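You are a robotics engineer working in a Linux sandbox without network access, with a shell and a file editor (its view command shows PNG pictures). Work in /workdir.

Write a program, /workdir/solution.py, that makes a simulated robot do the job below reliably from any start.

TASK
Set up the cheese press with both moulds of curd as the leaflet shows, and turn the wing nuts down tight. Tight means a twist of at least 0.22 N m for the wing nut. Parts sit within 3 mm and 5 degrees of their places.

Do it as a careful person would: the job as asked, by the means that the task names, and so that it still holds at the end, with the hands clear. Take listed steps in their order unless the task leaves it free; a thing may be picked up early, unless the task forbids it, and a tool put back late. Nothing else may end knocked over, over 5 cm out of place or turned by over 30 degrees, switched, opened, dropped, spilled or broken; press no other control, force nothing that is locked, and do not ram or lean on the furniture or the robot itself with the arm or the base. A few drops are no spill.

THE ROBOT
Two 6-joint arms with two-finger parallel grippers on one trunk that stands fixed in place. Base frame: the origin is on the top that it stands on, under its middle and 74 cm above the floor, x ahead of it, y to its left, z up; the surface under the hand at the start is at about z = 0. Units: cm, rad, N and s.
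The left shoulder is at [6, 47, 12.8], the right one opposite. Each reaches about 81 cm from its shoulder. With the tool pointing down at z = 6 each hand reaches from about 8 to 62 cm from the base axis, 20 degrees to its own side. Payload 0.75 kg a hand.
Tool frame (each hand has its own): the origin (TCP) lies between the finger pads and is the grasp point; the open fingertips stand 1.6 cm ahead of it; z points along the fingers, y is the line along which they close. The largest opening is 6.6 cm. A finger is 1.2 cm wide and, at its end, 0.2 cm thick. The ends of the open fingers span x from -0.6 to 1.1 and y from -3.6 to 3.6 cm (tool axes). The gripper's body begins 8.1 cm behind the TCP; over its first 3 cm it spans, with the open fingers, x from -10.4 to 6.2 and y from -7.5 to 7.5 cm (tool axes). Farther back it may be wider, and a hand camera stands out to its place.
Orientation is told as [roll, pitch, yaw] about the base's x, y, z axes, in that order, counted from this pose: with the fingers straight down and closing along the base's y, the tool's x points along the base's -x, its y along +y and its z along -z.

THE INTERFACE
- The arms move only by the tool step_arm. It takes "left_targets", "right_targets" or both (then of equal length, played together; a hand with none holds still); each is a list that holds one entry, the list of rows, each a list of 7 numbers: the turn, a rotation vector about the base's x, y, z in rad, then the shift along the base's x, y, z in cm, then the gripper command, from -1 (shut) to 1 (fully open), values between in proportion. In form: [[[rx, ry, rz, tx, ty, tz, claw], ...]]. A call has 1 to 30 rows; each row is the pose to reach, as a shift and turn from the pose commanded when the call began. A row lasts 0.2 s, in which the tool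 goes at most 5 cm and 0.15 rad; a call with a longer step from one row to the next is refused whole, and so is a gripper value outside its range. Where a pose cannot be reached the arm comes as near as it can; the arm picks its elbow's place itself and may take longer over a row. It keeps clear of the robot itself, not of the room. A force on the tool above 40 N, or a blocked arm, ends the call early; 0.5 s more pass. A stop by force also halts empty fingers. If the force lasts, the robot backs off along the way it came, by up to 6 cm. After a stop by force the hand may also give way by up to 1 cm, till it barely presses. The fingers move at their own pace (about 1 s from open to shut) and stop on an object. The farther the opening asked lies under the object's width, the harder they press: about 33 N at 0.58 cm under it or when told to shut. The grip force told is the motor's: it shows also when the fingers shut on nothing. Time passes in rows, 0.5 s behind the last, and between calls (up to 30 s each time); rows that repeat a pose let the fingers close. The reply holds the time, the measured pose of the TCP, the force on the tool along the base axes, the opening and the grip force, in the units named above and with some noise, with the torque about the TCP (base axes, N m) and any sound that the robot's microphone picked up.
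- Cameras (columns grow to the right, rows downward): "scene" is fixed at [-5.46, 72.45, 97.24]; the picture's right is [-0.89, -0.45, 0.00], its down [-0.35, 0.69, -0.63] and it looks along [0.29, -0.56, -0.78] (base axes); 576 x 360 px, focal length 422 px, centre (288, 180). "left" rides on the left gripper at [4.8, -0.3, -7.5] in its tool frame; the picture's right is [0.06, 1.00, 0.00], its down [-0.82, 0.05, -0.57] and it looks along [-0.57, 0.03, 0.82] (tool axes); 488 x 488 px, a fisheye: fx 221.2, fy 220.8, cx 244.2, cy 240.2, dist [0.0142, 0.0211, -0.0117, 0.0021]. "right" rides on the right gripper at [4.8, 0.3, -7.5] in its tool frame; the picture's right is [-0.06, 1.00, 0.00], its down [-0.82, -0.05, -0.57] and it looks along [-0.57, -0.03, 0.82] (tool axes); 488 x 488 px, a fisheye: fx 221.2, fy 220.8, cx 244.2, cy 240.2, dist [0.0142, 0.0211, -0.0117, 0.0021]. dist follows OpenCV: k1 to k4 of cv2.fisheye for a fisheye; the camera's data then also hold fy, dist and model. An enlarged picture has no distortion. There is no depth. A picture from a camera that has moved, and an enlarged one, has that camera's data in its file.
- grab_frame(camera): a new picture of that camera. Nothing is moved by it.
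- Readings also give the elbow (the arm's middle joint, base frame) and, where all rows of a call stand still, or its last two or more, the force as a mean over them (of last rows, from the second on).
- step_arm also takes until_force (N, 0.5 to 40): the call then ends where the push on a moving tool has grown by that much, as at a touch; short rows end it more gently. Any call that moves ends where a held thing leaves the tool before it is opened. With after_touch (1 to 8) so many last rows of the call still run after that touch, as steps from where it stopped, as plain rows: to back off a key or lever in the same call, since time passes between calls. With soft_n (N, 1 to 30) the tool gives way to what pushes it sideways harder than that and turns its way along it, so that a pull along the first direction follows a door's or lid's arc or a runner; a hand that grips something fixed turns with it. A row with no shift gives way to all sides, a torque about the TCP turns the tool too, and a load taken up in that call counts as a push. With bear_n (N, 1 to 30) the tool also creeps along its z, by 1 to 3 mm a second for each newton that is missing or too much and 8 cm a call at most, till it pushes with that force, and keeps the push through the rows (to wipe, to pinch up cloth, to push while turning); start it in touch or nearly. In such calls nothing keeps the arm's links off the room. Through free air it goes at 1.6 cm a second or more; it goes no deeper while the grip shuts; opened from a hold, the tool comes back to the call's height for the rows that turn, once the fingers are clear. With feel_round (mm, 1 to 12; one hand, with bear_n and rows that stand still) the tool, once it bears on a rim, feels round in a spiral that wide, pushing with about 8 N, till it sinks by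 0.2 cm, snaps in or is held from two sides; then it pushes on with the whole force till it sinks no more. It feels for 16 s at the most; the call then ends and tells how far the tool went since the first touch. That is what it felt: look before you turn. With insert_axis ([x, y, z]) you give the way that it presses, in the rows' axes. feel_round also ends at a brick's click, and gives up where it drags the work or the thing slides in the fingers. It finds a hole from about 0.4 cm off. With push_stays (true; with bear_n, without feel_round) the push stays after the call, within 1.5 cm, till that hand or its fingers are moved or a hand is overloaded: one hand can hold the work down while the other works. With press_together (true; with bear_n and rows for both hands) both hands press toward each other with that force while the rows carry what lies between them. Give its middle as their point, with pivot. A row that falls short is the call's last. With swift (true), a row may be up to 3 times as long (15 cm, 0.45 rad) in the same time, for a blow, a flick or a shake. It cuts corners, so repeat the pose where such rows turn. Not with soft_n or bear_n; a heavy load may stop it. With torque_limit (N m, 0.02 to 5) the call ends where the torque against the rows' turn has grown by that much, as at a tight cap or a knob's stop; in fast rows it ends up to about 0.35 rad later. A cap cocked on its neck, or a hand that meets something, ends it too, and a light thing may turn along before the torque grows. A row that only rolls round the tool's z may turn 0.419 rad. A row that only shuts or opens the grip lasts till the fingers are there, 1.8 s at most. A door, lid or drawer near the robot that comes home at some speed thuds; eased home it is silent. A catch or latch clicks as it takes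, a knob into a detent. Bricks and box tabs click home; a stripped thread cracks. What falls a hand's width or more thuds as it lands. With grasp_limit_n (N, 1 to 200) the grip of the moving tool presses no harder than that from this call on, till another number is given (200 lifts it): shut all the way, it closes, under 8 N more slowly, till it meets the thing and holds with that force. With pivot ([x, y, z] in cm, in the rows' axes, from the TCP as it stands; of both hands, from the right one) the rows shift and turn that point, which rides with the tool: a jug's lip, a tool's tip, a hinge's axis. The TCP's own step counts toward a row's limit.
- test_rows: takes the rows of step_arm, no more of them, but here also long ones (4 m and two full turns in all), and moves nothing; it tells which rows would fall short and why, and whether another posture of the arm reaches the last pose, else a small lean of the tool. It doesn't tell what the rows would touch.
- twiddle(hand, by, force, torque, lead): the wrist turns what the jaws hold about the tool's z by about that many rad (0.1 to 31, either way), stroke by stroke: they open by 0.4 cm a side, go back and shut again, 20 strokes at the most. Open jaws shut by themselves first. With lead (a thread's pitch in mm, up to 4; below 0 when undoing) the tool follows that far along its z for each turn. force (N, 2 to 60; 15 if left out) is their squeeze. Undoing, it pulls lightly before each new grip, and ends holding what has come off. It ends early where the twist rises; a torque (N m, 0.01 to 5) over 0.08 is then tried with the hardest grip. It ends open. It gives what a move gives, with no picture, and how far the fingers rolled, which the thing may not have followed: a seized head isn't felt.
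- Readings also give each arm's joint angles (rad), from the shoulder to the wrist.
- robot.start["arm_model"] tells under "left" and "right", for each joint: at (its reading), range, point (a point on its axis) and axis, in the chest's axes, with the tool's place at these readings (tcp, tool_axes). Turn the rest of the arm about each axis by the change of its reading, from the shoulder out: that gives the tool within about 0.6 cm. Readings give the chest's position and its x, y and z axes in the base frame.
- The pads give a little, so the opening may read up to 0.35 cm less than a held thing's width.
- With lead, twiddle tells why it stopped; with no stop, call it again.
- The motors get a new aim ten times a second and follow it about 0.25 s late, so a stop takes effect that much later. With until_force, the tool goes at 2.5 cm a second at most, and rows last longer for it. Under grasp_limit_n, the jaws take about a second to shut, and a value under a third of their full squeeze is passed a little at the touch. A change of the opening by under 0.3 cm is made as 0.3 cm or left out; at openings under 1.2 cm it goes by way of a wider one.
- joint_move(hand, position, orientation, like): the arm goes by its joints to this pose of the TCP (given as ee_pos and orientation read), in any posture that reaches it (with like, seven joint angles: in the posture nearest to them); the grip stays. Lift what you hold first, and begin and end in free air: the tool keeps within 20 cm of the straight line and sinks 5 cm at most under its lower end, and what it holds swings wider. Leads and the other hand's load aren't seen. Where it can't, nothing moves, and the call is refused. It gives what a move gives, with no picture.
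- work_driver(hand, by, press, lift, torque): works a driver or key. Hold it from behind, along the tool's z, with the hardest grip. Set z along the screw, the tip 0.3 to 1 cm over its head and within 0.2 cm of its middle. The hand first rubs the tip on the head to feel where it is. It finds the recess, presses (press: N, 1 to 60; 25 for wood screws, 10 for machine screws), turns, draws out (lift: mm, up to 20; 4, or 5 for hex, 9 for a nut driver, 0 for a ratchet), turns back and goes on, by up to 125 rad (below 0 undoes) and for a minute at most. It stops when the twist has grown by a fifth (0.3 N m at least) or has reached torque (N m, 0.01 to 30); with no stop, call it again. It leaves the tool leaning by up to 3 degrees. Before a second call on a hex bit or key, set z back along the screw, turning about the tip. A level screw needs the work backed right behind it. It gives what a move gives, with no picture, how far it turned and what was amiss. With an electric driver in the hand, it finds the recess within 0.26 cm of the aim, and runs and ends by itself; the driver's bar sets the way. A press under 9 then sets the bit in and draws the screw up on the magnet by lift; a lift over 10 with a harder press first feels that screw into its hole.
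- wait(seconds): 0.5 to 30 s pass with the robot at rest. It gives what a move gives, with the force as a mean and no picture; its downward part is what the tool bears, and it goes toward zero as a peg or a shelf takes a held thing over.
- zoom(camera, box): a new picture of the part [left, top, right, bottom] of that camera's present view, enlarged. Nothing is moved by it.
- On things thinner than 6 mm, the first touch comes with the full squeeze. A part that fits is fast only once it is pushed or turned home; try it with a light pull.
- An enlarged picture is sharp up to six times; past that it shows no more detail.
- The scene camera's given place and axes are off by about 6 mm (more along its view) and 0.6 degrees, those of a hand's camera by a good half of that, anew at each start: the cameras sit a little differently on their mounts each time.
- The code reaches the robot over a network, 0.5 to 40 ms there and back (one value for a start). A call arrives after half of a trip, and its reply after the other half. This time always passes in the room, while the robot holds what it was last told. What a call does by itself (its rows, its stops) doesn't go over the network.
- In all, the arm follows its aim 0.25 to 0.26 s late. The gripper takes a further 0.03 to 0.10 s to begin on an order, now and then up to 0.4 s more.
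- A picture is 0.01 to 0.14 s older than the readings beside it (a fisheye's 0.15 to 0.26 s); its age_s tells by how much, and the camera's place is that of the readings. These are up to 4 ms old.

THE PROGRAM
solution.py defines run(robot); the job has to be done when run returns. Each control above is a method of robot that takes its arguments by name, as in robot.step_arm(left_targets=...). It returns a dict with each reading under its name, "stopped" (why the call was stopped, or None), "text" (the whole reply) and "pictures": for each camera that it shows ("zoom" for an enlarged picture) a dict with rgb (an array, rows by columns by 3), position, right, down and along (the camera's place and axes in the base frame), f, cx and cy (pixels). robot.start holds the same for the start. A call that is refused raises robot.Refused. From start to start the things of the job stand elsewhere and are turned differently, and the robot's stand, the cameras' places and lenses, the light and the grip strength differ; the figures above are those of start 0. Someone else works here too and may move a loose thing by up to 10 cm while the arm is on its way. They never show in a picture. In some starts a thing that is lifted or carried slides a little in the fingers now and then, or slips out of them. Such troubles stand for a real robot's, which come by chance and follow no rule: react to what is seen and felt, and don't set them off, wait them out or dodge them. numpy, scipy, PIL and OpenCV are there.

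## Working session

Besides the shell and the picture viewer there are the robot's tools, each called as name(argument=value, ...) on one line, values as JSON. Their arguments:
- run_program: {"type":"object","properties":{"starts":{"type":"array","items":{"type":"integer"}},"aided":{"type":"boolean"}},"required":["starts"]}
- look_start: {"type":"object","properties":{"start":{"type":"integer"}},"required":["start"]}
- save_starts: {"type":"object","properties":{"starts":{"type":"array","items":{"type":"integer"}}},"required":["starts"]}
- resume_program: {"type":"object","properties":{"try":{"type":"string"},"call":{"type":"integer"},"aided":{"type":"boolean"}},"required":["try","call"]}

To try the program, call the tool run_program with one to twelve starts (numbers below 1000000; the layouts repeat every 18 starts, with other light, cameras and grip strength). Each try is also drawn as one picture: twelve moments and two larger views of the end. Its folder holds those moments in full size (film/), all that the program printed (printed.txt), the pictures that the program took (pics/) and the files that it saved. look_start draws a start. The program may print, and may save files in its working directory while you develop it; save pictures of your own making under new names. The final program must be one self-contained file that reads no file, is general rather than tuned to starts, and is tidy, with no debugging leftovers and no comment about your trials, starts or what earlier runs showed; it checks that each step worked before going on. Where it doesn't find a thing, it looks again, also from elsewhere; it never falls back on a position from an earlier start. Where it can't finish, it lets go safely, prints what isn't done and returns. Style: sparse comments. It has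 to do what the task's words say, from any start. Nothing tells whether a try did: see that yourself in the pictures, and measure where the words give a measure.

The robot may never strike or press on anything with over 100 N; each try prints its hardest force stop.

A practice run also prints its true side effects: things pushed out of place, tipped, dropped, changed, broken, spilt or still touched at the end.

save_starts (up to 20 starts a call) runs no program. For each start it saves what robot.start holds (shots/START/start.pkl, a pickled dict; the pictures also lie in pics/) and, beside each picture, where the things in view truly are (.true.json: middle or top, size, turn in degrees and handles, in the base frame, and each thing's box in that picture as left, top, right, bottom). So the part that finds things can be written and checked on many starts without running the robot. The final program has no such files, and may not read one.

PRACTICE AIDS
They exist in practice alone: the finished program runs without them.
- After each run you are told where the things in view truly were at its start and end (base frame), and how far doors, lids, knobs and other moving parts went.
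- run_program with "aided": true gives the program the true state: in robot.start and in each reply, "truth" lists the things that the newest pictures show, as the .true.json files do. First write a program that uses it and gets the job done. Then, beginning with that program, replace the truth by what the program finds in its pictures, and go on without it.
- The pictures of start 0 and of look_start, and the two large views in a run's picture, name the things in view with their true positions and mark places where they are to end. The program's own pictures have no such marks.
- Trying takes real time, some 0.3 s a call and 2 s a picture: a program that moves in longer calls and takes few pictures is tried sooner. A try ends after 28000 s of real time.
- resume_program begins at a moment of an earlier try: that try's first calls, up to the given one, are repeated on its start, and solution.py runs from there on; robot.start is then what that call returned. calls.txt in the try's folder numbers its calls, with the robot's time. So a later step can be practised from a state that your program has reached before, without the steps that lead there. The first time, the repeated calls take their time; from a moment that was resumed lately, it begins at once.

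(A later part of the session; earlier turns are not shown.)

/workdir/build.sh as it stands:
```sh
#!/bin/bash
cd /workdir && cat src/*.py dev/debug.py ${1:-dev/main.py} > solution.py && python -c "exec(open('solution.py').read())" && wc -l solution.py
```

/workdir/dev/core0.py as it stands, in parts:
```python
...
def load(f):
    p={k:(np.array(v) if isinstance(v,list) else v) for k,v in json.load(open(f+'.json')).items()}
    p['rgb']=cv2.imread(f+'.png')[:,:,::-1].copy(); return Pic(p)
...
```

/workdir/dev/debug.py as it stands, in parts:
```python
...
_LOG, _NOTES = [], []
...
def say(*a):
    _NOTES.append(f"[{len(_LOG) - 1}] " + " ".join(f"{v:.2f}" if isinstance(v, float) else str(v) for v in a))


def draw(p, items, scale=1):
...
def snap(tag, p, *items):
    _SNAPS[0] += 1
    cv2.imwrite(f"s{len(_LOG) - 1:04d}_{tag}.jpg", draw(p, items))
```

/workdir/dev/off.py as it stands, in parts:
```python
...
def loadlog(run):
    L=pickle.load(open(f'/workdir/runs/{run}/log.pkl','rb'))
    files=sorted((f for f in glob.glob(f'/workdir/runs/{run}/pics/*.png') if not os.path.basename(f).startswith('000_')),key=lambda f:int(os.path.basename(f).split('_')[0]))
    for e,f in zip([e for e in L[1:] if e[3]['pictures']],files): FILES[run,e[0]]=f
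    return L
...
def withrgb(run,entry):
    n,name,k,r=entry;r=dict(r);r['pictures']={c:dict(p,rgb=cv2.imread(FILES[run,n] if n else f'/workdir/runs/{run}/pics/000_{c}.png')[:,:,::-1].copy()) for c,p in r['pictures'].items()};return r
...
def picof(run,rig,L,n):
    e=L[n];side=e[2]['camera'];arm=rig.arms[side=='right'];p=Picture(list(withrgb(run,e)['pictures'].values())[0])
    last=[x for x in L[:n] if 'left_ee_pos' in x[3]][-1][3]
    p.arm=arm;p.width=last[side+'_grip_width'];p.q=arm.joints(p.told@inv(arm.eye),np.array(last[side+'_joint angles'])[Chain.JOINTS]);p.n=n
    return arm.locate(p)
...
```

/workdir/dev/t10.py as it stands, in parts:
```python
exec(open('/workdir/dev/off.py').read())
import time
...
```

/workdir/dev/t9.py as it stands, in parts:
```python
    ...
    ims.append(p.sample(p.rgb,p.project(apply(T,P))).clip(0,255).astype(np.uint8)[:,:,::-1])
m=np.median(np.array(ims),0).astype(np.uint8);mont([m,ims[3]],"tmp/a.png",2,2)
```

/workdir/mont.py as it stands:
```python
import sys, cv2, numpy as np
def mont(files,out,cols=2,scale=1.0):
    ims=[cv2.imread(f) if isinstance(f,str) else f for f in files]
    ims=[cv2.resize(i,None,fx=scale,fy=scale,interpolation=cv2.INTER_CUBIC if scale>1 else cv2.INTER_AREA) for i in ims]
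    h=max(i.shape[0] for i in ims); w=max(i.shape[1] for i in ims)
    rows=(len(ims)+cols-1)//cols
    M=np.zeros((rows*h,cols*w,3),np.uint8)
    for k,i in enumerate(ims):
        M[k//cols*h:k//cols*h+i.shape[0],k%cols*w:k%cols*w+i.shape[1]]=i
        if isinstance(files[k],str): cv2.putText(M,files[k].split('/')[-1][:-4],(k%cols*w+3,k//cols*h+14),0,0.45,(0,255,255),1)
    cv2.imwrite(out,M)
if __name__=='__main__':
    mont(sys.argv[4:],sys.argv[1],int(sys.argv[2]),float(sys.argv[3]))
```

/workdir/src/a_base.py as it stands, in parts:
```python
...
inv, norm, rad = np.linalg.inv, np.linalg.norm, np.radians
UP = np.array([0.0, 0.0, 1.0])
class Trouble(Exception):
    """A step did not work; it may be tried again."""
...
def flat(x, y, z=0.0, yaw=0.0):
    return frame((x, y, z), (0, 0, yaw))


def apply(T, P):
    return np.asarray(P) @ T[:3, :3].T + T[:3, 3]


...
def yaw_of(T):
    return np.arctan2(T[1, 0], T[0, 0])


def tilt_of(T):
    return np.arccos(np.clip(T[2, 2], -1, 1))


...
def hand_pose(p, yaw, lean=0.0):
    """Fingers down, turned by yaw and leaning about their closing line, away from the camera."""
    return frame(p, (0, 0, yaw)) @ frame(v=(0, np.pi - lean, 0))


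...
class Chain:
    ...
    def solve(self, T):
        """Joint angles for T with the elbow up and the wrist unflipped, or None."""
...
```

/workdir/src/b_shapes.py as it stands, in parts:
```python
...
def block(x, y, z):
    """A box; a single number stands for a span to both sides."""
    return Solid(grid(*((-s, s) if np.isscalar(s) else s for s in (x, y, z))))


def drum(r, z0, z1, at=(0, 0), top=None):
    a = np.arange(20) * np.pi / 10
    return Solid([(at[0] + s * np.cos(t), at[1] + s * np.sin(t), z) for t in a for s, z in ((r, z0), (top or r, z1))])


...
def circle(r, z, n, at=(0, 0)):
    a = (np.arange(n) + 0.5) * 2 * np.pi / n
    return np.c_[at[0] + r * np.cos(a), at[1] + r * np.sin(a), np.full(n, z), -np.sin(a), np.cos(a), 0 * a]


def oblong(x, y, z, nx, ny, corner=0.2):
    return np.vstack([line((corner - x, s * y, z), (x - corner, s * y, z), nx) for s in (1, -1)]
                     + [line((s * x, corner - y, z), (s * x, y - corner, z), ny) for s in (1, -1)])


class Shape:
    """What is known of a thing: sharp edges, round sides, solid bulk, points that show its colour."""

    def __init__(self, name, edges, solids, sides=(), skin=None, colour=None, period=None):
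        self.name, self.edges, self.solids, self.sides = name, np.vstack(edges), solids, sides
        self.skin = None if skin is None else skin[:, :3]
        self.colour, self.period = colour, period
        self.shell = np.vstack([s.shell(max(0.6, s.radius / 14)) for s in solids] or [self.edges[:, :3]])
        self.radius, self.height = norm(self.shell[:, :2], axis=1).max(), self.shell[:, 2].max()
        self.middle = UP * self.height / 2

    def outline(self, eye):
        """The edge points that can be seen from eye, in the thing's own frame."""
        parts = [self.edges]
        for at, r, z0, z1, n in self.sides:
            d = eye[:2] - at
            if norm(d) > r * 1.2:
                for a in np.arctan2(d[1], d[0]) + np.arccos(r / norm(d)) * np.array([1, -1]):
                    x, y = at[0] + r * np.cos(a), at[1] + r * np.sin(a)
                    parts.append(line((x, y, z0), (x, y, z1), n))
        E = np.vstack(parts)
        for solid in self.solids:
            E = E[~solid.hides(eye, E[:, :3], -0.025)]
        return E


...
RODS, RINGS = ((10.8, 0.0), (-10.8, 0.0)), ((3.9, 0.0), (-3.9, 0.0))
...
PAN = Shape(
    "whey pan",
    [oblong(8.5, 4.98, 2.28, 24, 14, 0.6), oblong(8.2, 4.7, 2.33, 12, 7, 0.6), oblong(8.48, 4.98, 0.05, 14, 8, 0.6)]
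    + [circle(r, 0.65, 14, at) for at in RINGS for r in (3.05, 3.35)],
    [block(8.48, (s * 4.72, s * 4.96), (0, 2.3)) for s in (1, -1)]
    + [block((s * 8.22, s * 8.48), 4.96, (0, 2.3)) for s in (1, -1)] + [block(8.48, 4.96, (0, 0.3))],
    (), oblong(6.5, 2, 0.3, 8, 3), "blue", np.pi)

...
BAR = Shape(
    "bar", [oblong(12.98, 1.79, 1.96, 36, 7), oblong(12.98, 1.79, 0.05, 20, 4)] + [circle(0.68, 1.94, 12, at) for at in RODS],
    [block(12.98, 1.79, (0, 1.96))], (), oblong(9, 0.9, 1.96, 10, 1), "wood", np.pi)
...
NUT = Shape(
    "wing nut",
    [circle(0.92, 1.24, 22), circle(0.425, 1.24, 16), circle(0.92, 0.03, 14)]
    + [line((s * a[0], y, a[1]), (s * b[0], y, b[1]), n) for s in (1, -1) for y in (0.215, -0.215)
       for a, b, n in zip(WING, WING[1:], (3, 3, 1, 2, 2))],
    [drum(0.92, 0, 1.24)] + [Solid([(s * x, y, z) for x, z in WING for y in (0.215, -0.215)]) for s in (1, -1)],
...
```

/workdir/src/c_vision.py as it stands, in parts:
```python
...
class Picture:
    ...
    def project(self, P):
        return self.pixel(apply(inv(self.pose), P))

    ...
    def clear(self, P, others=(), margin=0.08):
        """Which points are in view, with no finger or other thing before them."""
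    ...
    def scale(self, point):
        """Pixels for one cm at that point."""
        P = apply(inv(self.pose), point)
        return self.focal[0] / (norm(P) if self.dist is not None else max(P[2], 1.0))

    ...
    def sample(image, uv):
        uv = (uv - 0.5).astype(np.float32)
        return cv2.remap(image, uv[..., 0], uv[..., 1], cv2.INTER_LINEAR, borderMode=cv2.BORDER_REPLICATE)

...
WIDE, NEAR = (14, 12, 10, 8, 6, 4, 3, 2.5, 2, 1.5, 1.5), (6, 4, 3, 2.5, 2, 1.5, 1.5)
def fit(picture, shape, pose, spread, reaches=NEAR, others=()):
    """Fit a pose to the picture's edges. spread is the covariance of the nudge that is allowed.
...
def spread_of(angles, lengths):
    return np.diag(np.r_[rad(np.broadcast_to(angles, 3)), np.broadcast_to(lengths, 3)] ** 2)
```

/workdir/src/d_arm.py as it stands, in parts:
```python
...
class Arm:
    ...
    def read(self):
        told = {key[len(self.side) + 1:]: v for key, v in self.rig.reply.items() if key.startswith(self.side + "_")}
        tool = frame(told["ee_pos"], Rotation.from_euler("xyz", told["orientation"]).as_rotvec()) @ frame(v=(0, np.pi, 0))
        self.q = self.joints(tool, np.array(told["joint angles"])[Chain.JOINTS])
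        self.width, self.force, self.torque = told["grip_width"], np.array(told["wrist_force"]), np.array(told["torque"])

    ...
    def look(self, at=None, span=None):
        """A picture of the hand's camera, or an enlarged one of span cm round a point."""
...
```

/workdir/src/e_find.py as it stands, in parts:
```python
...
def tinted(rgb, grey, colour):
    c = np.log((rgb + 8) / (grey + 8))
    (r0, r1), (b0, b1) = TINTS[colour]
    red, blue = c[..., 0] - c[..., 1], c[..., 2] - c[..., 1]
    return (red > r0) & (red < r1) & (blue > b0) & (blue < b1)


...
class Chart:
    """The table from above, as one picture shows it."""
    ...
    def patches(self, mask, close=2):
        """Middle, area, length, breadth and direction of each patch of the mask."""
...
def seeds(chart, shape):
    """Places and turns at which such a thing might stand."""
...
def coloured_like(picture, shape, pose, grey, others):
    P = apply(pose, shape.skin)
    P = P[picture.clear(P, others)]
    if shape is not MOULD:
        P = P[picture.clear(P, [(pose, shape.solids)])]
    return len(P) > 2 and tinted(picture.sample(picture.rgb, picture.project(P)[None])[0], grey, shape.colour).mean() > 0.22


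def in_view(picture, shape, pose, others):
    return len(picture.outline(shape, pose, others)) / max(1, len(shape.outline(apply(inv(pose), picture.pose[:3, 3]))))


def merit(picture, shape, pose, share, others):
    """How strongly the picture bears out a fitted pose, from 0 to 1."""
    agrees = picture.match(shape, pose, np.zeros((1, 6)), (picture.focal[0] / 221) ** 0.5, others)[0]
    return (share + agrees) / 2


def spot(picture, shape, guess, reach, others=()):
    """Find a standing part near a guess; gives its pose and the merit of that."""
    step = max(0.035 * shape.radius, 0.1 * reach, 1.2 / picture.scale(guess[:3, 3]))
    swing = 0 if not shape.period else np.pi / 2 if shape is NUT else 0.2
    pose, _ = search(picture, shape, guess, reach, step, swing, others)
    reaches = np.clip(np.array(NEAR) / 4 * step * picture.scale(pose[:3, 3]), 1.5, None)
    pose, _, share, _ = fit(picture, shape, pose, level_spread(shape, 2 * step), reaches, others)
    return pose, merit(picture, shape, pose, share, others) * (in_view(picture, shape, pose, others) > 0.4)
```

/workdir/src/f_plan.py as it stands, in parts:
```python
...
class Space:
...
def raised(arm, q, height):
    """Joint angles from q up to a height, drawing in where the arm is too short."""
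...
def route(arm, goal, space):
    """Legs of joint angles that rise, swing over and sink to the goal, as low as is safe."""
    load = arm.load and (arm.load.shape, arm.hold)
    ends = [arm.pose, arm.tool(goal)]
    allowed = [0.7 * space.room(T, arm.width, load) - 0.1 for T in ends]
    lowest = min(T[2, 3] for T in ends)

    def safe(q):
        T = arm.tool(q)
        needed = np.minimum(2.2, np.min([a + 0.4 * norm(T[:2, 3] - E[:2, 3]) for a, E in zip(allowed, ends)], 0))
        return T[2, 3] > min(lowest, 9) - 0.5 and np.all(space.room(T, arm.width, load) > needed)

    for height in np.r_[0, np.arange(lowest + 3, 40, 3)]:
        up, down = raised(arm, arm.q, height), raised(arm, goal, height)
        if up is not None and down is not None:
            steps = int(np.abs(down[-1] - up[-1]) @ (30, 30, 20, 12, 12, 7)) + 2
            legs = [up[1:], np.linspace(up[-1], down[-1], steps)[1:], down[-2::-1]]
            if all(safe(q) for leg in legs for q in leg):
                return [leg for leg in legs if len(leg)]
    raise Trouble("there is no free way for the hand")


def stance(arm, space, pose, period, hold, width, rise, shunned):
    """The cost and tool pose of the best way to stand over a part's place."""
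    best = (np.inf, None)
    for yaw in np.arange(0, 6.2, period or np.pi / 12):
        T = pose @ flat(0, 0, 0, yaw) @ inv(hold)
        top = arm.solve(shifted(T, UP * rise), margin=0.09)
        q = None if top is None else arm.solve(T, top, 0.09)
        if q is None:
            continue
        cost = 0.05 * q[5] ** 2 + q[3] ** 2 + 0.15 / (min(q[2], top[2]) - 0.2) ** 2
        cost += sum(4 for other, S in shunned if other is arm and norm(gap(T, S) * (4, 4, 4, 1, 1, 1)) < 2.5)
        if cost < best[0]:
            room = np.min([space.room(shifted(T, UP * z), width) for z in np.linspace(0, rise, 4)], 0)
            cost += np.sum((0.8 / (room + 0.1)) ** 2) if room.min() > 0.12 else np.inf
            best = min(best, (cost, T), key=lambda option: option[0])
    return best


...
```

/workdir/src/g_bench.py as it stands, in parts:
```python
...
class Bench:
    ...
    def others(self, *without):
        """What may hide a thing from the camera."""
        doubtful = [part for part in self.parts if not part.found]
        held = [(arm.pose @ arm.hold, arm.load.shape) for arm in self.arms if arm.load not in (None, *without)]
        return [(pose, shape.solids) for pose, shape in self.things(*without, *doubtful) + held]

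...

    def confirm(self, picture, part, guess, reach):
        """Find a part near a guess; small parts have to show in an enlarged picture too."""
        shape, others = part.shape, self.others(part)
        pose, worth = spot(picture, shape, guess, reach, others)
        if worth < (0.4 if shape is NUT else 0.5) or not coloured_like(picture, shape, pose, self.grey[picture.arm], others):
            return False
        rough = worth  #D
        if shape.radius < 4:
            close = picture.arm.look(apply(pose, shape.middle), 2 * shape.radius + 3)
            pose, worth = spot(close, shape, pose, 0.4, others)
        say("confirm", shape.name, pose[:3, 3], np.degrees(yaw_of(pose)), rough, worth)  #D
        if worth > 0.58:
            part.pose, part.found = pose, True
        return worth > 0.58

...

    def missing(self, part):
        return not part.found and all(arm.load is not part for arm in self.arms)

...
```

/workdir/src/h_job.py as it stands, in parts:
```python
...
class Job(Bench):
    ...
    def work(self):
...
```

```bash
cd /workdir && cat >> dev/off.py <<'E'
class End(Exception): pass
class Replay:
    Refused=type('Refused',(Exception,),{})
    def __init__(self,run,stop=10**9):
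        self.run,self.L,self.n,self.stop=run,loadlog(run),0,stop; self.start=withrgb(run,self.L[0]); _LOG[:]=[self.L[0]]
    def __getattr__(self,name):
        def call(**k):
            self.n+=1
            if self.n>=len(self.L) or self.n>self.stop or self.L[self.n][1]!=name: raise End(f'{self.n} {name}')
            _LOG.append(self.L[self.n])
            return withrgb(self.run,self.L[self.n])
        return call
def replay(run,stop=10**9):
    os.makedirs('/workdir/tmp/r',exist_ok=True); os.chdir('/workdir/tmp/r')
    job=Job(Replay(run,stop))
    try: job.work()
    except (End,Trouble) as e: print('ended',repr(e)); job.tb=e.__traceback__
    os.chdir('/workdir')
    return job
def pic(job,n):
    r=job.rig.robot; return picof(r.run,job.rig,r.L,n)
E
cat > dev/t12.py <<'E'
exec(open('/workdir/dev/off.py').read())
job=replay('009_start0')
tb=job.tb
while tb.tb_next: tb=tb.tb_next
v=tb.tb_frame.f_locals
print(v['allowed'],v['ends'][0][:3,3],v['ends'][1][:3,3])
for leg in v['legs']:
    print(len(leg),[int(v['safe'](q)) for q in leg])
print(v['up'] is None,v['down'] is None)
pan=job.parts[0]
p=pic(job,52); ch=Chart(p,1.2,job.others(pan))
for g in seeds(ch,PAN):
    T,w=spot(p,PAN,g,5,job.others(pan)); print(g[:3,3],T[:3,3],w)
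ims=[draw(p,[(PAN,pan.pose)])]+[draw(pic(job,n),[(NUT,x.pose) for x in job.parts[-2:]]) for n in (58,72)]+[draw(pic(job,60),[(BAR,job.parts[1].pose)])]
mont(ims,'tmp/a.png',4,0.9)
E
python dev/t12.py
```

```text
ended Trouble('there is no free way for the hand')
[array([4.31, 6.2 , 6.2 , 6.2 , 6.2 , 6.2 , 6.2 , 6.2 , 6.2 , 6.2 , 6.2 , 6.2 , 6.2 , 6.2 , 6.2 , 6.2 ]), array([1.84, 4.34, 6.2 , 1.65, 6.2 , 6.2 , 6.2 , 6.2 , 6.2 , 6.2 , 6.2 , 6.2 , 6.2 , 4.88, 6.2 , 6.2 ])] [14.    5.7  26.87] [ 4.57 19.15  5.94]
5 [1, 1, 1, 1, 1]
49 [1, 1, 1, 1, 1, 1, 1, 1, 1, 1, 1, 1, 1, 0, 0, 0, 0, 0, 0, 0, 0, 0, 0, 1, 1, 1, 1, 1, 1, 1, 1, 1, 1, 1, 1, 1, 1, 1, 1, 1, 1, 1, 1, 1, 1, 1, 1, 1, 1]
15 [1, 1, 1, 1, 1, 1, 1, 1, 1, 1, 1, 1, 1, 1, 1]
True False
[ 8.7  16.83  0.  ] [ 8.82 16.8  -0.74] 0.8431708572125587Traceback (most recent call last):
  File "/workdir/dev/t12.py", line 14, in <module>
    ims=[draw(p,[(PAN,pan.pose)])]+[draw(pic(job,n),[(NUT,x.pose) for x in job.parts[-2:]]) for n in (58,72)]+[draw(pic(job,60),[(BAR,job.parts[1].pose)])]
                                                                                                                    ~~~^^^^^^^^
  File "<string>", line 52, in pic
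  File "<string>", line 20, in picof
KeyError: 'camera'
```

View /workdir/tmp/a.png

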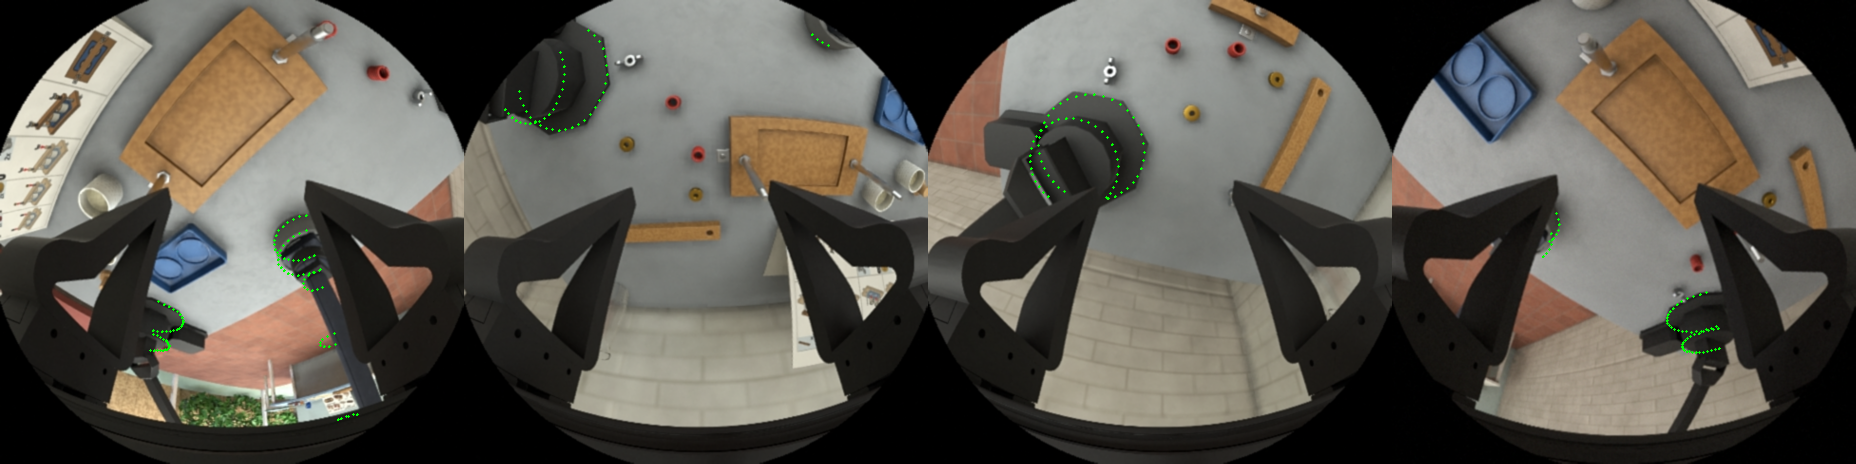

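```bash
cd /workdir && cat > dev/t12.py <<'E'
exec(open('/workdir/dev/off.py').read())
job=replay('009_start0',52)
print([ (e[0],e[1][:4]) for e in job.rig.robot.L[48:66]])
pan=job.parts[0]
p=pic(job,52); ch=Chart(p,1.2,job.others(pan))
print(ch.grey,[x[1:] for x in ch.patches(tinted(ch.rgb,ch.grey,'blue'),1)[:3]])
it=[]
for g in seeds(ch,PAN):
    T,w=spot(p,PAN,g,5,job.others(pan)); print(g[:3,3],T[:3,3],w,coloured_like(p,PAN,T,ch.grey,job.others(pan)));it=[(PAN,T)]
job=replay('009_start0')
ims=[draw(p,it)]+[draw(pic(job,n),[(NUT,x.pose) for x in job.parts[-2:]]) for n in (58,72)]+[draw(pic(job,61),[(BAR,job.parts[1].pose)])]
mont(ims,'tmp/a.png',4,0.9)
E
python dev/t12.py
```

```text
ended End('53 zoom')
[(48, 'grab'), (49, 'step'), (50, 'grab'), (51, 'step'), (52, 'grab'), (53, 'zoom'), (54, 'zoom'), (55, 'zoom'), (56, 'zoom'), (57, 'zoom'), (58, 'zoom'), (59, 'zoom'), (60, 'step'), (61, 'grab'), (62, 'zoom'), (63, 'zoom'), (64, 'zoom'), (65, 'step')]
[146.35 141.62 133.73] [(172.9375, np.float64(17.531708148225942), np.float64(10.36847621014765), np.float64(1.0636977907014713))]
[ 8.71 16.83  0.  ] [ 8.68 16.85 -0.52] 0.7687384381477966 False
ended Trouble('there is no free way for the hand')
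```

View /workdir/tmp/a.png

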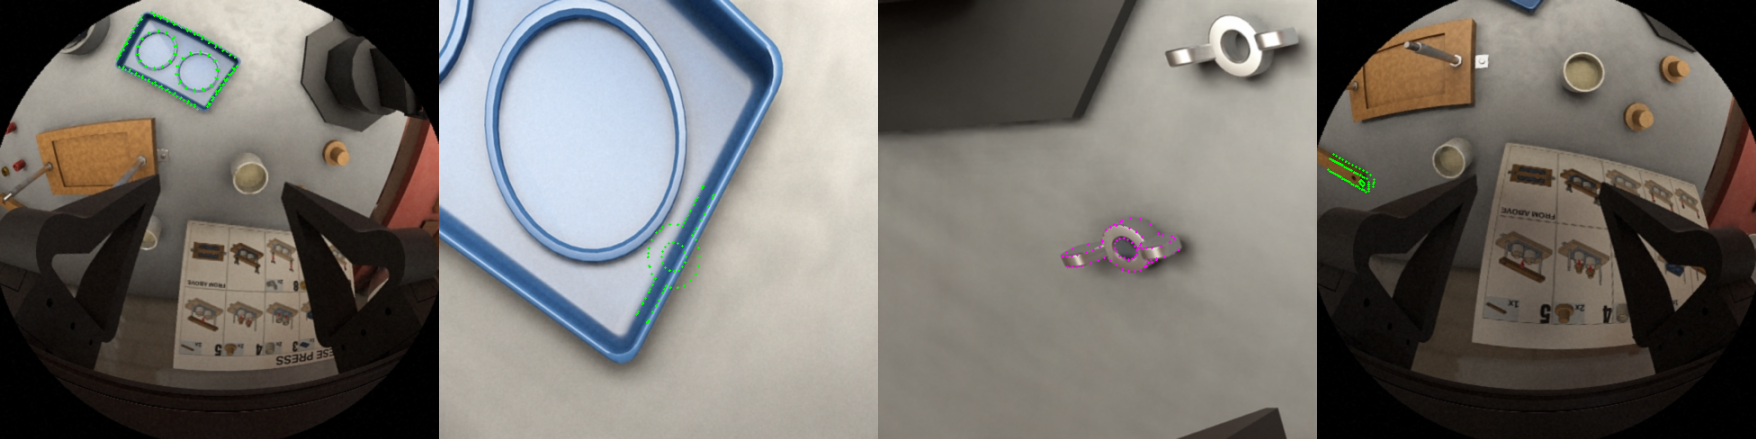

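```bash
cd /workdir && python - <<'E'
import re
def sub(f,a,b,n=1):
    s=open(f).read(); assert a in s,(f,a); open(f,'w').write(s.replace(a,b) if n==0 else s.replace(a,b,n))
sub('src/b_shapes.py','oblong(6.5, 2, 0.3, 8, 3), "blue"','np.vstack([oblong(8.2, 4.7, 1.5, 8, 5), oblong(8.5, 5, 1.5, 8, 5)]), "blue"')
sub('src/e_find.py','''def in_view(''','''def on_bare_table(picture, shape, pose, grey, others):
    P = apply(pose, circle(shape.radius + 0.6, 0, 24)[:, :3])
    P = P[picture.clear(P, [*others, (pose, shape.solids)], 0.3)]
    rgb = picture.sample(picture.rgb, picture.project(P)[None])[0] if len(P) else np.zeros((1, 3))
    return np.mean(tinted(rgb, grey, "grey") & (rgb.sum(1) > 0.45 * grey.sum())) > 0.72


def in_view(''')
sub('src/e_find.py','''    return pose, merit(picture, shape, pose, share, others) * (in_view(picture, shape, pose, others) > 0.4)''','''    return pose, merit(picture, shape, pose, share, others)''')
s=open('src/g_bench.py').read()
a=s.index('    def confirm('); b=s.index('    def missing(')
s=s[:a]+'''    def confirm(self, picture, part, guess, reach, shown=0.3):
        """Find a part near a guess; small parts have to show in an enlarged picture too."""
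        shape, others, grey = part.shape, self.others(part), self.grey[picture.arm]
        needed = {NUT: 0.58, PAN: 0.62, BAR: 0.78}.get(shape, 0.7)
        pose, worth = spot(picture, shape, guess, reach, others)
        if (worth < needed - 0.18 or in_view(picture, shape, pose, others) < shown
                or not coloured_like(picture, shape, pose, grey, others)
                or shape is NUT and not on_bare_table(picture, shape, pose, grey, others)):
            return False
        rough = worth  #D
        if shape.radius < 4:
            picture = picture.arm.look(apply(pose, shape.middle), 2 * shape.radius + 3)
            pose, worth = spot(picture, shape, pose, 0.4, others)
        say("confirm", shape.name, pose[:3, 3], np.degrees(yaw_of(pose)), rough, worth)  #D
        if shown < 0.5: snap("confirm", picture, (shape, pose, others))  #D
        if worth > needed:
            part.pose, part.found = pose, True
        return worth > needed

    def review(self, picture):
        """Look in a fresh picture for the parts that are missing."""
        for shape in dict.fromkeys(part.shape for part in self.parts if self.missing(part)):
            chart = Chart(picture, shape.height / 2, self.others())
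            self.grey[picture.arm] = chart.grey
            for guess in seeds(chart, shape):
                wanted = [part for part in self.parts if part.shape is shape and self.missing(part)]
                taken = any(part.found and part.pose is not None and part.shape is shape
                            and norm(part.pose[:2, 3] - guess[:2, 3]) < shape.radius + 1 for part in self.parts)
                if wanted and not taken and picture.scale(guess[:3, 3]) > 4.4:
                    part = min(wanted, key=lambda p: 99 if p.pose is None else norm(p.pose[:2, 3] - guess[:2, 3]))
                    self.confirm(picture, part, guess, min(5, 1 + 0.8 * shape.radius), 0.7)

'''+s[b:]
open('src/g_bench.py','w').write(s)
s=open('src/f_plan.py').read()
a=s.index('    for height in np.r_[0'); b=s.index('def stance(')
s=s[:a]+'''    def swing(*stops):
        return [np.linspace(a, b, int(np.abs(b - a) @ (30, 30, 20, 12, 12, 7)) + 2)[1:] for a, b in zip(stops, stops[1:])]

    for detour, height in itertools.product((False, True), np.r_[0, np.arange(lowest + 3, 36, 3)]):
        up, down = raised(arm, arm.q, height), raised(arm, goal, height)
        if up is None or down is None or not all(map(safe, [*up[1:], *down])):
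            continue
        ways = [swing(up[-1], down[-1])]
        home = arm.solve(hand_pose((22, arm.sign * 28, max(height, lowest)), 0))
        if detour and home is not None:
            ways = [swing(up[-1], np.r_[home[:5], up[-1, 5]], np.r_[home[:5], down[-1, 5]], down[-1]),
                    swing(up[-1], home, down[-1])]
        for legs in ways:
            if all(safe(q) for leg in legs for q in leg):
                return [leg for leg in (up[1:], *legs, down[-2::-1]) if len(leg)]
    raise Trouble("there is no free way for the hand")


'''+s[b:]
open('src/f_plan.py','w').write(s)
E
./build.sh
```

```text
1376 solution.py
```

run_program(starts=[0], aided=true)

```text
start 0: the program ran to its end; ended at 239 s after 217 calls; force stops 0; side effects: cheese mould1 is still touched; picture: runs/010_start0/film.png
truly, at the start (base frame, cm): whey pan middle [8.5, 16.8, 1.2], turned -119.0 degrees; press bar middle [39.6, -27.9, 1.0], turned -117.0 degrees; cheese mould middle [40.9, 9.5, 2.6], turned -82.0 degrees; follower middle [32.0, 40.7, 2.0], turned -88.0 degrees; press spring middle [15.0, -23.0, 1.5], turned -104.0 degrees; spring collar middle [7.4, -18.5, 0.5], turned -107.0 degrees; cheese mould middle [26.7, 29.3, 2.6], turned -77.0 degrees; follower middle [21.6, 46.3, 2.0], turned -92.0 degrees; press spring middle [24.3, -23.1, 1.5], turned -100.0 degrees; spring collar middle [25.7, -32.0, 0.5], turned -130.0 degrees; wing nut middle [14.4, -35.8, 1.3], turned -85.0 degrees; wing nut middle [20.9, -42.4, 1.3], turned -88.0 degrees; leaflet middle [50.7, 38.3, 13.3], turned -96.0 degrees; water jug middle [63.0, -50.0, 10.5], turned -75.0 degrees
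truly, at the end (base frame, cm): whey pan middle [25.0, -0.1, 3.4], turned -90.0 degrees; press bar middle [39.6, -27.9, 1.0], turned -117.0 degrees; cheese mould middle [24.9, -3.9, 5.9], turned -145.0 degrees; follower middle [32.0, 40.7, 2.0], turned -88.0 degrees; press spring middle [15.0, -23.0, 1.5], turned -104.0 degrees; spring collar middle [7.4, -18.5, 0.5], turned -107.0 degrees; cheese mould middle [26.7, 29.3, 2.6], turned -77.0 degrees; follower middle [21.6, 46.3, 2.0], turned -92.0 degrees; press spring middle [24.3, -23.1, 1.5], turned -100.0 degrees; spring collar middle [25.7, -32.0, 0.5], turned -130.0 degrees; wing nut middle [14.4, -35.8, 1.3], turned -85.0 degrees; wing nut middle [20.9, -42.4, 1.3], turned -88.0 degrees
TROUBLE the mould did not go into its place
```

```bash
cd /workdir && grep -vE 'sight|fingers' runs/010_start0/notes.txt | head -150
```

```text
[52] confirm whey pan [ 8.89 16.7  -0.71] 61.10 0.83 0.83
[53] confirm follower [21.76 46.73  0.14] 48.36 0.82 0.92
[54] confirm mould [27.13 29.84 -0.01] 45.00 0.91 0.95
[55] confirm wing nut [ 6.22  0.46 -0.02] 73.92 0.43 0.37
[56] confirm wing nut [13.86 23.59  0.05] 151.22 0.56 0.63
[57] confirm wing nut [43.64 12.23  0.01] 160.19 0.51 0.50
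[60] confirm follower [32.16 41.09  0.15] 116.56 0.82 0.90
[61] confirm mould [41.41  9.99 -0.02] 94.40 0.90 0.93
[62] confirm wing nut [17.06 21.86  0.02] 140.94 0.46 0.45
[67] confirm bar [ 40.46 -27.56   0.02] 63.39 0.94 0.94
[68] confirm spring [ 25.15 -22.78   0.  ] -0.00 0.82 0.92
[69] confirm spring [ 15.82 -22.7    0.13] -0.00 0.97 0.96
[70] confirm collar [ 26.5  -31.67   0.21] 135.00 0.87 0.94
[71] confirm wing nut [ 15.31 -35.59  -0.06] 96.42 0.60 0.75
[81] confirm collar [  8.28 -18.11   0.01] 90.00 0.92 0.97
[81] plan whey pan left 2.42 lean 0.00  [ 4.51 18.78  1.95] [20.69  0.09  4.56]
[86] confirm whey pan [ 9.3  17.01 -0.65] 60.88 0.75 0.75
[90] take [-0.06  0.01  0.01]
[93] hold whey pan 0.23 0.73 73 [-1.53 -0.47 -0.19] [-0.04  0.11 -0.37]
[99] hold whey pan 0.23 0.71 71 [-0.05  1.65 -0.72] [ 0.02  0.03 -0.11]
[100] seat press 1.00 25 [-0.02 -0.02  0.24]
[110] entry [-0.2   0.05 -0.07] [-0.03 -0.11 -0.72]
[111]   down 0.41 [ 0.02 -0.09  0.63] [ 1.1 -1.4 -0.1] 
[112]   down 0.11 [ 0.02 -0.14  0.33] [ 0.8 -0.3 -0.3] 
[113]   down -0.19 [ 0.05 -0.2   0.06] [ 0.7 -0.1  1.3] 
[114]   down -0.49 [ 0.04 -0.28 -0.01] [ 0.6 -0.3  1.6] 
[114] left -0.02 [ 0.    2.44  7.26  0.   -6.23 -8.32]
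[118] placed whey pan 0.50 115 [ 0.33 -0.45  0.34] [ 0.11 -0.02 -0.14] [25.62  0.02  1.87]
[118] plan mould left 1.67 lean 0.00  [41.49  9.77  4.74] [25.5  -3.99  6.98]
[124] confirm mould [41.3   9.99  0.05] 94.40 0.87 0.84
[134] take [-0.03  0.05 -0.1 ]
[137] hold mould 5.74 0.72 91 [ 0.13 -0.17 -0.06] [-0.09  0.03  0.  ]
[141] hold mould 5.74 0.71 93 [-0.   -0.07 -0.03] [ 0.  0. -0.]
[142] seat whey pan 0.51 99 [-0.15 -0.09 -0.04]
[143]  close 0.62 21 [-0.03  0.01  0.03]
[156] entry [-0.59 -0.05  0.1 ] [ 0.06 -0.12 -0.59]
[157]   down 0.29 [ 0.03 -0.11  0.56] [ 1.  -1.9  6.8] 
[158]   down -0.01 [ 0.02 -0.13  0.54] [-1.4  3.8  6.5] 
[158] left 0.54 [-0.76  2.21  6.25  1.33 -5.79 -0.45]
[162] hold mould 5.74 0.66 93 [ 0.11  0.13 -0.11] [ 0.01 -0.01  0.04]
[163] seat whey pan 0.51 112 [-0.23  0.14  0.  ]
[164]  close 0.62 21 [ 0.01 -0.02  0.03]
[172] entry [-0.55  0.12  0.17] [ 0.02  0.02 -0.51]
[173]   down 0.21 [-0.02 -0.23  0.49] [ 2.3 -5.2  1. ] 
[174]   down -0.09 [-0.02 -0.26  0.46] [ 0.1 -0.6  3.1] 
[174] left 0.46 [-1.18 -1.57  5.2   0.   -5.31 -1.8 ]
[178] hold mould 5.74 0.71 91 [-0.02 -0.5  -0.  ] [-0.04  0.   -0.06]
[179] seat whey pan 0.60 112 [-0.15  0.18  0.02]
[180]  close 0.62 21 [-0.01  0.   -0.02]
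[192] entry [-0.45  0.07 -0.05] [ 0.01  0.04 -0.64]
[193]   down 0.34 [ 0.01 -0.12  0.62] [ 1.  -3.3 -0.5] 
[194]   down 0.04 [ 0.05 -0.2   0.59] [ 1.9 -4.   3.4] 
[194] left 0.59 [-2.21  0.    9.13  3.36 -5.94 -2.72]
[198] hold mould 5.74 0.73 93 [-0.14 -0.73 -0.07] [-0.04  0.01 -0.01]
[199] seat whey pan 0.65 110 [-0.15  0.12  0.01]
[200]  close 0.75 20 [ 0.01 -0.02  0.02]
[213] entry [0.58 0.19 0.08] [ 0.03  0.05 -0.53]
[214]   down 0.23 [0.03 0.07 0.53] [-0.7  2.9  3.2] 
[215]   down -0.07 [ 0.06 -0.02  0.53] [-1.1  4.1  4.4] 
[215] left 0.53 [ 0.   10.16  1.5   0.   -3.32 -2.95]
[217] TROUBLE the mould did not go into its place
```

```bash
cd /workdir && ls runs/010_start0/*.jpg | head -8 && python mont.py tmp/a.png 4 1 $(ls runs/010_start0/*.jpg | sed -n '1,5p;8,10p') && python - <<'E'
import pickle
L=pickle.load(open('/workdir/runs/010_start0/log.pkl','rb'))
for e in L[86:]:
    t=e[3].get('truth')
    if t and e[0] in (86,93,99,100,118,142,163): print(e[0],[(x['name'][:9],x['centre'],x['yaw'],x['tilt'],x['foot_top_z']) for x in t if 'pan' in x['name']])
E
```

```text
runs/010_start0/s0086_confirm.jpg
runs/010_start0/s0093_hold.jpg
runs/010_start0/s0099_hold.jpg
runs/010_start0/s0100_seat.jpg
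runs/010_start0/s0118_placed.jpg
runs/010_start0/s0124_confirm.jpg
runs/010_start0/s0137_hold.jpg
runs/010_start0/s0141_hold.jpg
86 [('whey pan', [8.5, 16.8, 1.2], -119.0, 0, [0.0, 2.4])]
93 [('whey pan', [8.9, 17.1, 3.1], -120.0, 0, [1.8, 4.4])]
99 [('whey pan', [25.0, -0.1, 7.0], -91.0, 2, [5.6, 8.5])]
100 [('whey pan', [25.0, -0.1, 7.0], -91.0, 2, [5.6, 8.4])]
118 [('whey pan', [24.9, -0.3, 3.4], -91.0, 2, [1.8, 4.9])]
142 [('whey pan', [24.9, -0.3, 3.4], -91.0, 2, [1.8, 4.9])]
163 [('whey pan', [24.9, -0.1, 3.4], -91.0, 2, [1.8, 4.9])]
```

View /workdir/tmp/a.png

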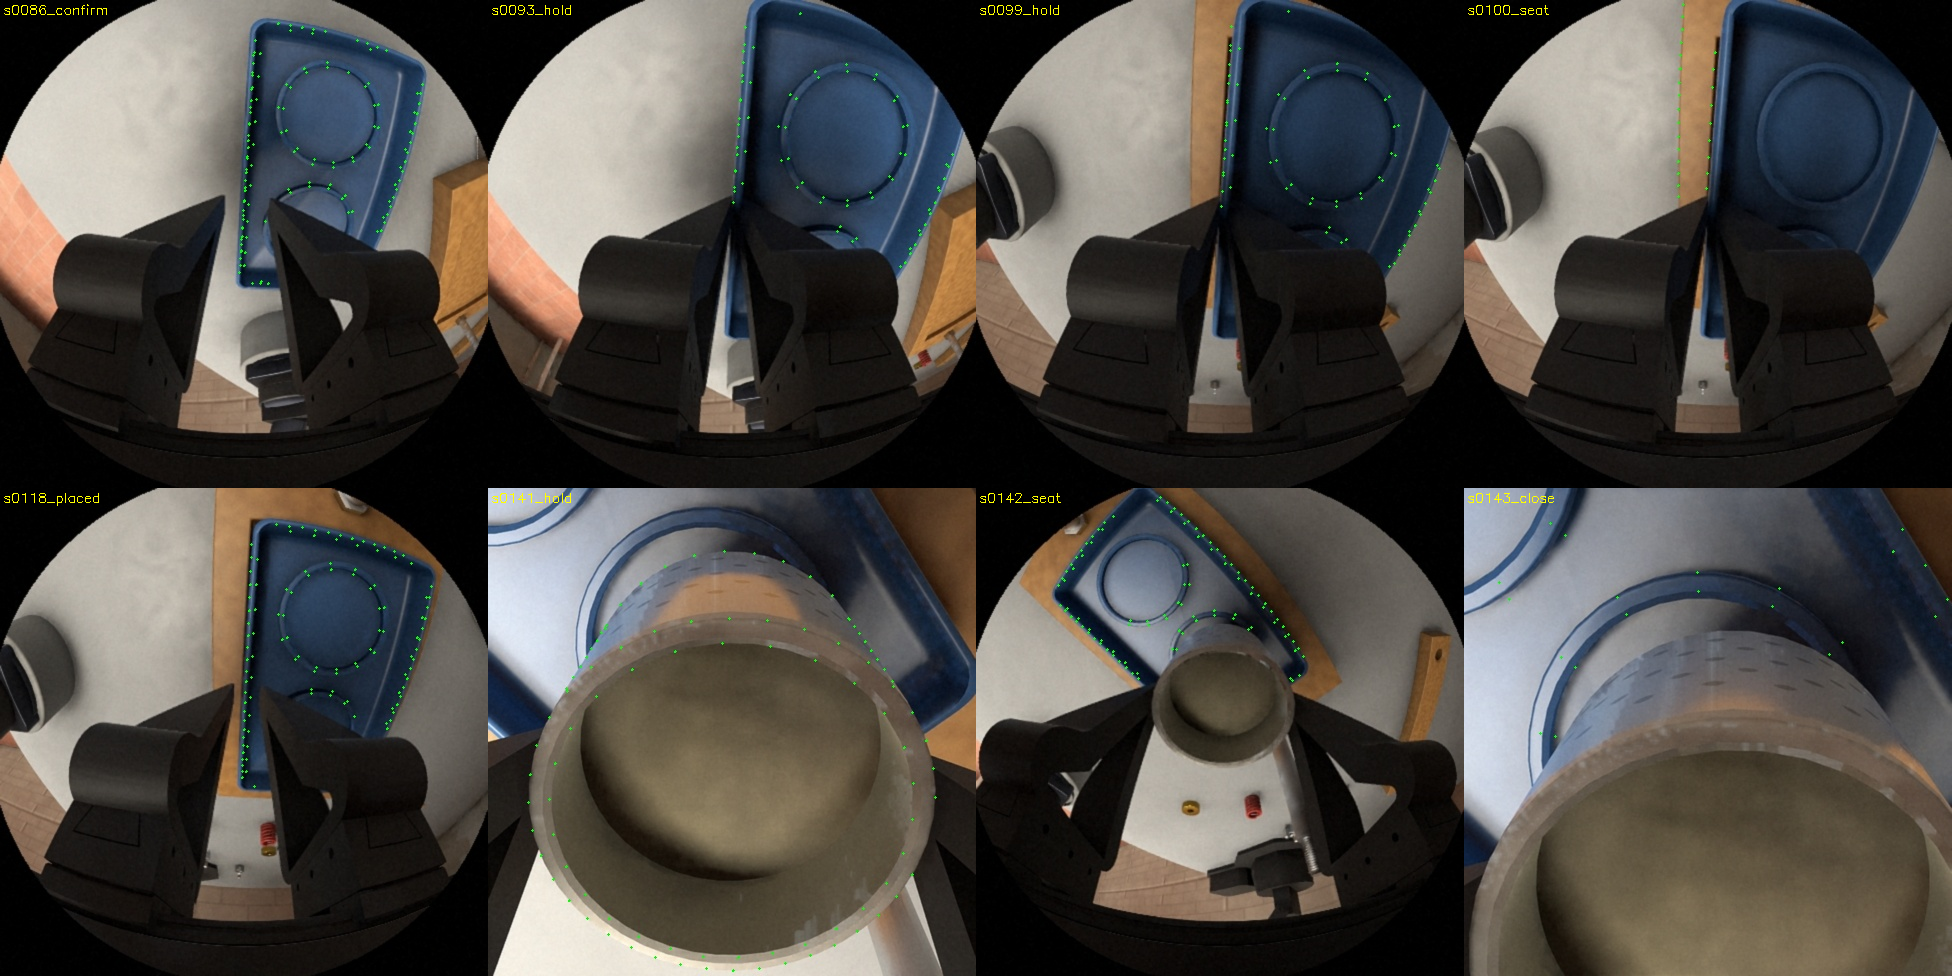

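```bash
cd /workdir && cat >> dev/off.py <<'E'
def sub(f,a,b,n=1):
    s=open(f).read(); assert a in s,(f,a); open(f,'w').write(s.replace(a,b) if n==0 else s.replace(a,b,n))
E
cat > dev/ed.py <<'E'
def sub(f,a,b,n=1):
    f='/workdir/src/'+f
    s=open(f).read(); assert a in s,(f,a); open(f,'w').write(s.replace(a,b) if n==0 else s.replace(a,b,n))
def between(f,a,b,new):
    f='/workdir/src/'+f
    s=open(f).read(); i=s.index(a); j=s.index(b,i+1) if b else len(s); open(f,'w').write(s[:i]+new+s[j:])
E
python - <<'E'
exec(open('/workdir/dev/ed.py').read())
sub('b_shapes.py','skin=None, colour=None, period=None):','skin=None, colour=None, period=None, rim=None):')
sub('b_shapes.py','self.colour, self.period = colour, period','self.colour, self.period, self.rim = colour, period, rim')
sub('b_shapes.py','''        parts = [self.edges]
''','''        parts = [self.edges]
        if self.rim is not None:
            out = np.cross(self.rim[:, 3:], UP)
            parts.append(self.rim[np.sum(out * self.rim[:, :3], 1) * np.sum(out * (eye - self.rim[:, :3]), 1) < 0])
''')
sub('b_shapes.py','''"""What is known of a thing: sharp edges, round sides, solid bulk, points that show its colour."""''','''"""What is known of a thing: sharp edges, round sides, solid bulk, points that show its colour.

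    A rim is a rounded edge, which shows only as a silhouette.
    """''')
sub('b_shapes.py','''    [oblong(8.5, 4.98, 2.28, 24, 14, 0.6), oblong(8.2, 4.7, 2.33, 12, 7, 0.6), oblong(8.48, 4.98, 0.05, 14, 8, 0.6)]
    + [circle(r, 0.65, 14, at) for at in RINGS for r in (3.05, 3.35)],''','''    [oblong(8.48, 4.98, 0.05, 30, 24, 0.6)] + [circle(r, 0.65, 30, at) for at in RINGS for r in (3.05, 3.35)],''')
sub('b_shapes.py','"blue", np.pi)','"blue", np.pi,\n    oblong(8.48, 4.98, 2.32, 30, 24, 0.6))')
E
cat > dev/t13.py <<'E'
exec(open('/workdir/dev/off.py').read())
job=replay('010_start0',82)
S=Shape('s',[oblong(8.48, 4.98, 0.05, 30, 24, 0.6)],PAN.solids,rim=PAN.rim,period=np.pi)
ims=[]
for n,g in ((52,flat(8.9,16.8,0,1.065)),(86,flat(9.1,17,0,1.065)),(118,flat(25.6,0,2.1,1.56)),(142,flat(25.6,0,2.1,1.56))):
    p=pic(job,n); o=[(job.rig.press,[block(13,7,(0,2.38))][:0])]
    if n==142: o=[(p.tool,[drum(2.9,-0.5,4.8,(0.25,0))])]
    T,cov,sh,k=fit(p,S,g,spread_of(2,0.4),(20,16)+WIDE,o); print(n,sh,k,T[:3,3],np.degrees(tilt_of(T)))
    T2,cov,sh,k=fit(p,PAN,g,spread_of(2,0.4),(20,16)+WIDE,o); print('  all',sh,k,T2[:3,3],np.degrees(tilt_of(T2)))
    im=draw(p,[(PAN,T,o)],3); c=(p.project(apply(T,(0,0,0)))*3).astype(int)
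    x0=np.clip(c[0]-330,0,1464-660); ims.append(im[0:900,x0:x0+660])
mont(ims[1:],'tmp/a.png',3,1)
E
python dev/t13.py
```

```text
ended End('62 step_arm')
52 0.8981481481481481 108 [ 8.68 16.67 -1.26] 2.864454686158927
  all 0.793859649122807 228 [ 8.77 16.66 -1.27] 3.5727500380723365
86 0.9078947368421053 76 [ 9.27 16.96 -0.55] 1.93175542020957
  all 0.6415094339622641 159 [ 9.16 16.99 -0.44] 2.0109813620975814
118 0.8783783783783784 74 [25.76  0.06  1.65] 2.449296962379642
  all 0.5921787709497207 179 [25.62  0.06  1.81] 0.7893996613626455
142 0.8787878787878788 66 [25.43 -0.04  1.68] 1.501391947927367
  all 0.7414965986394558 147 [25.41 -0.01  1.67] 1.8283390136628381
```

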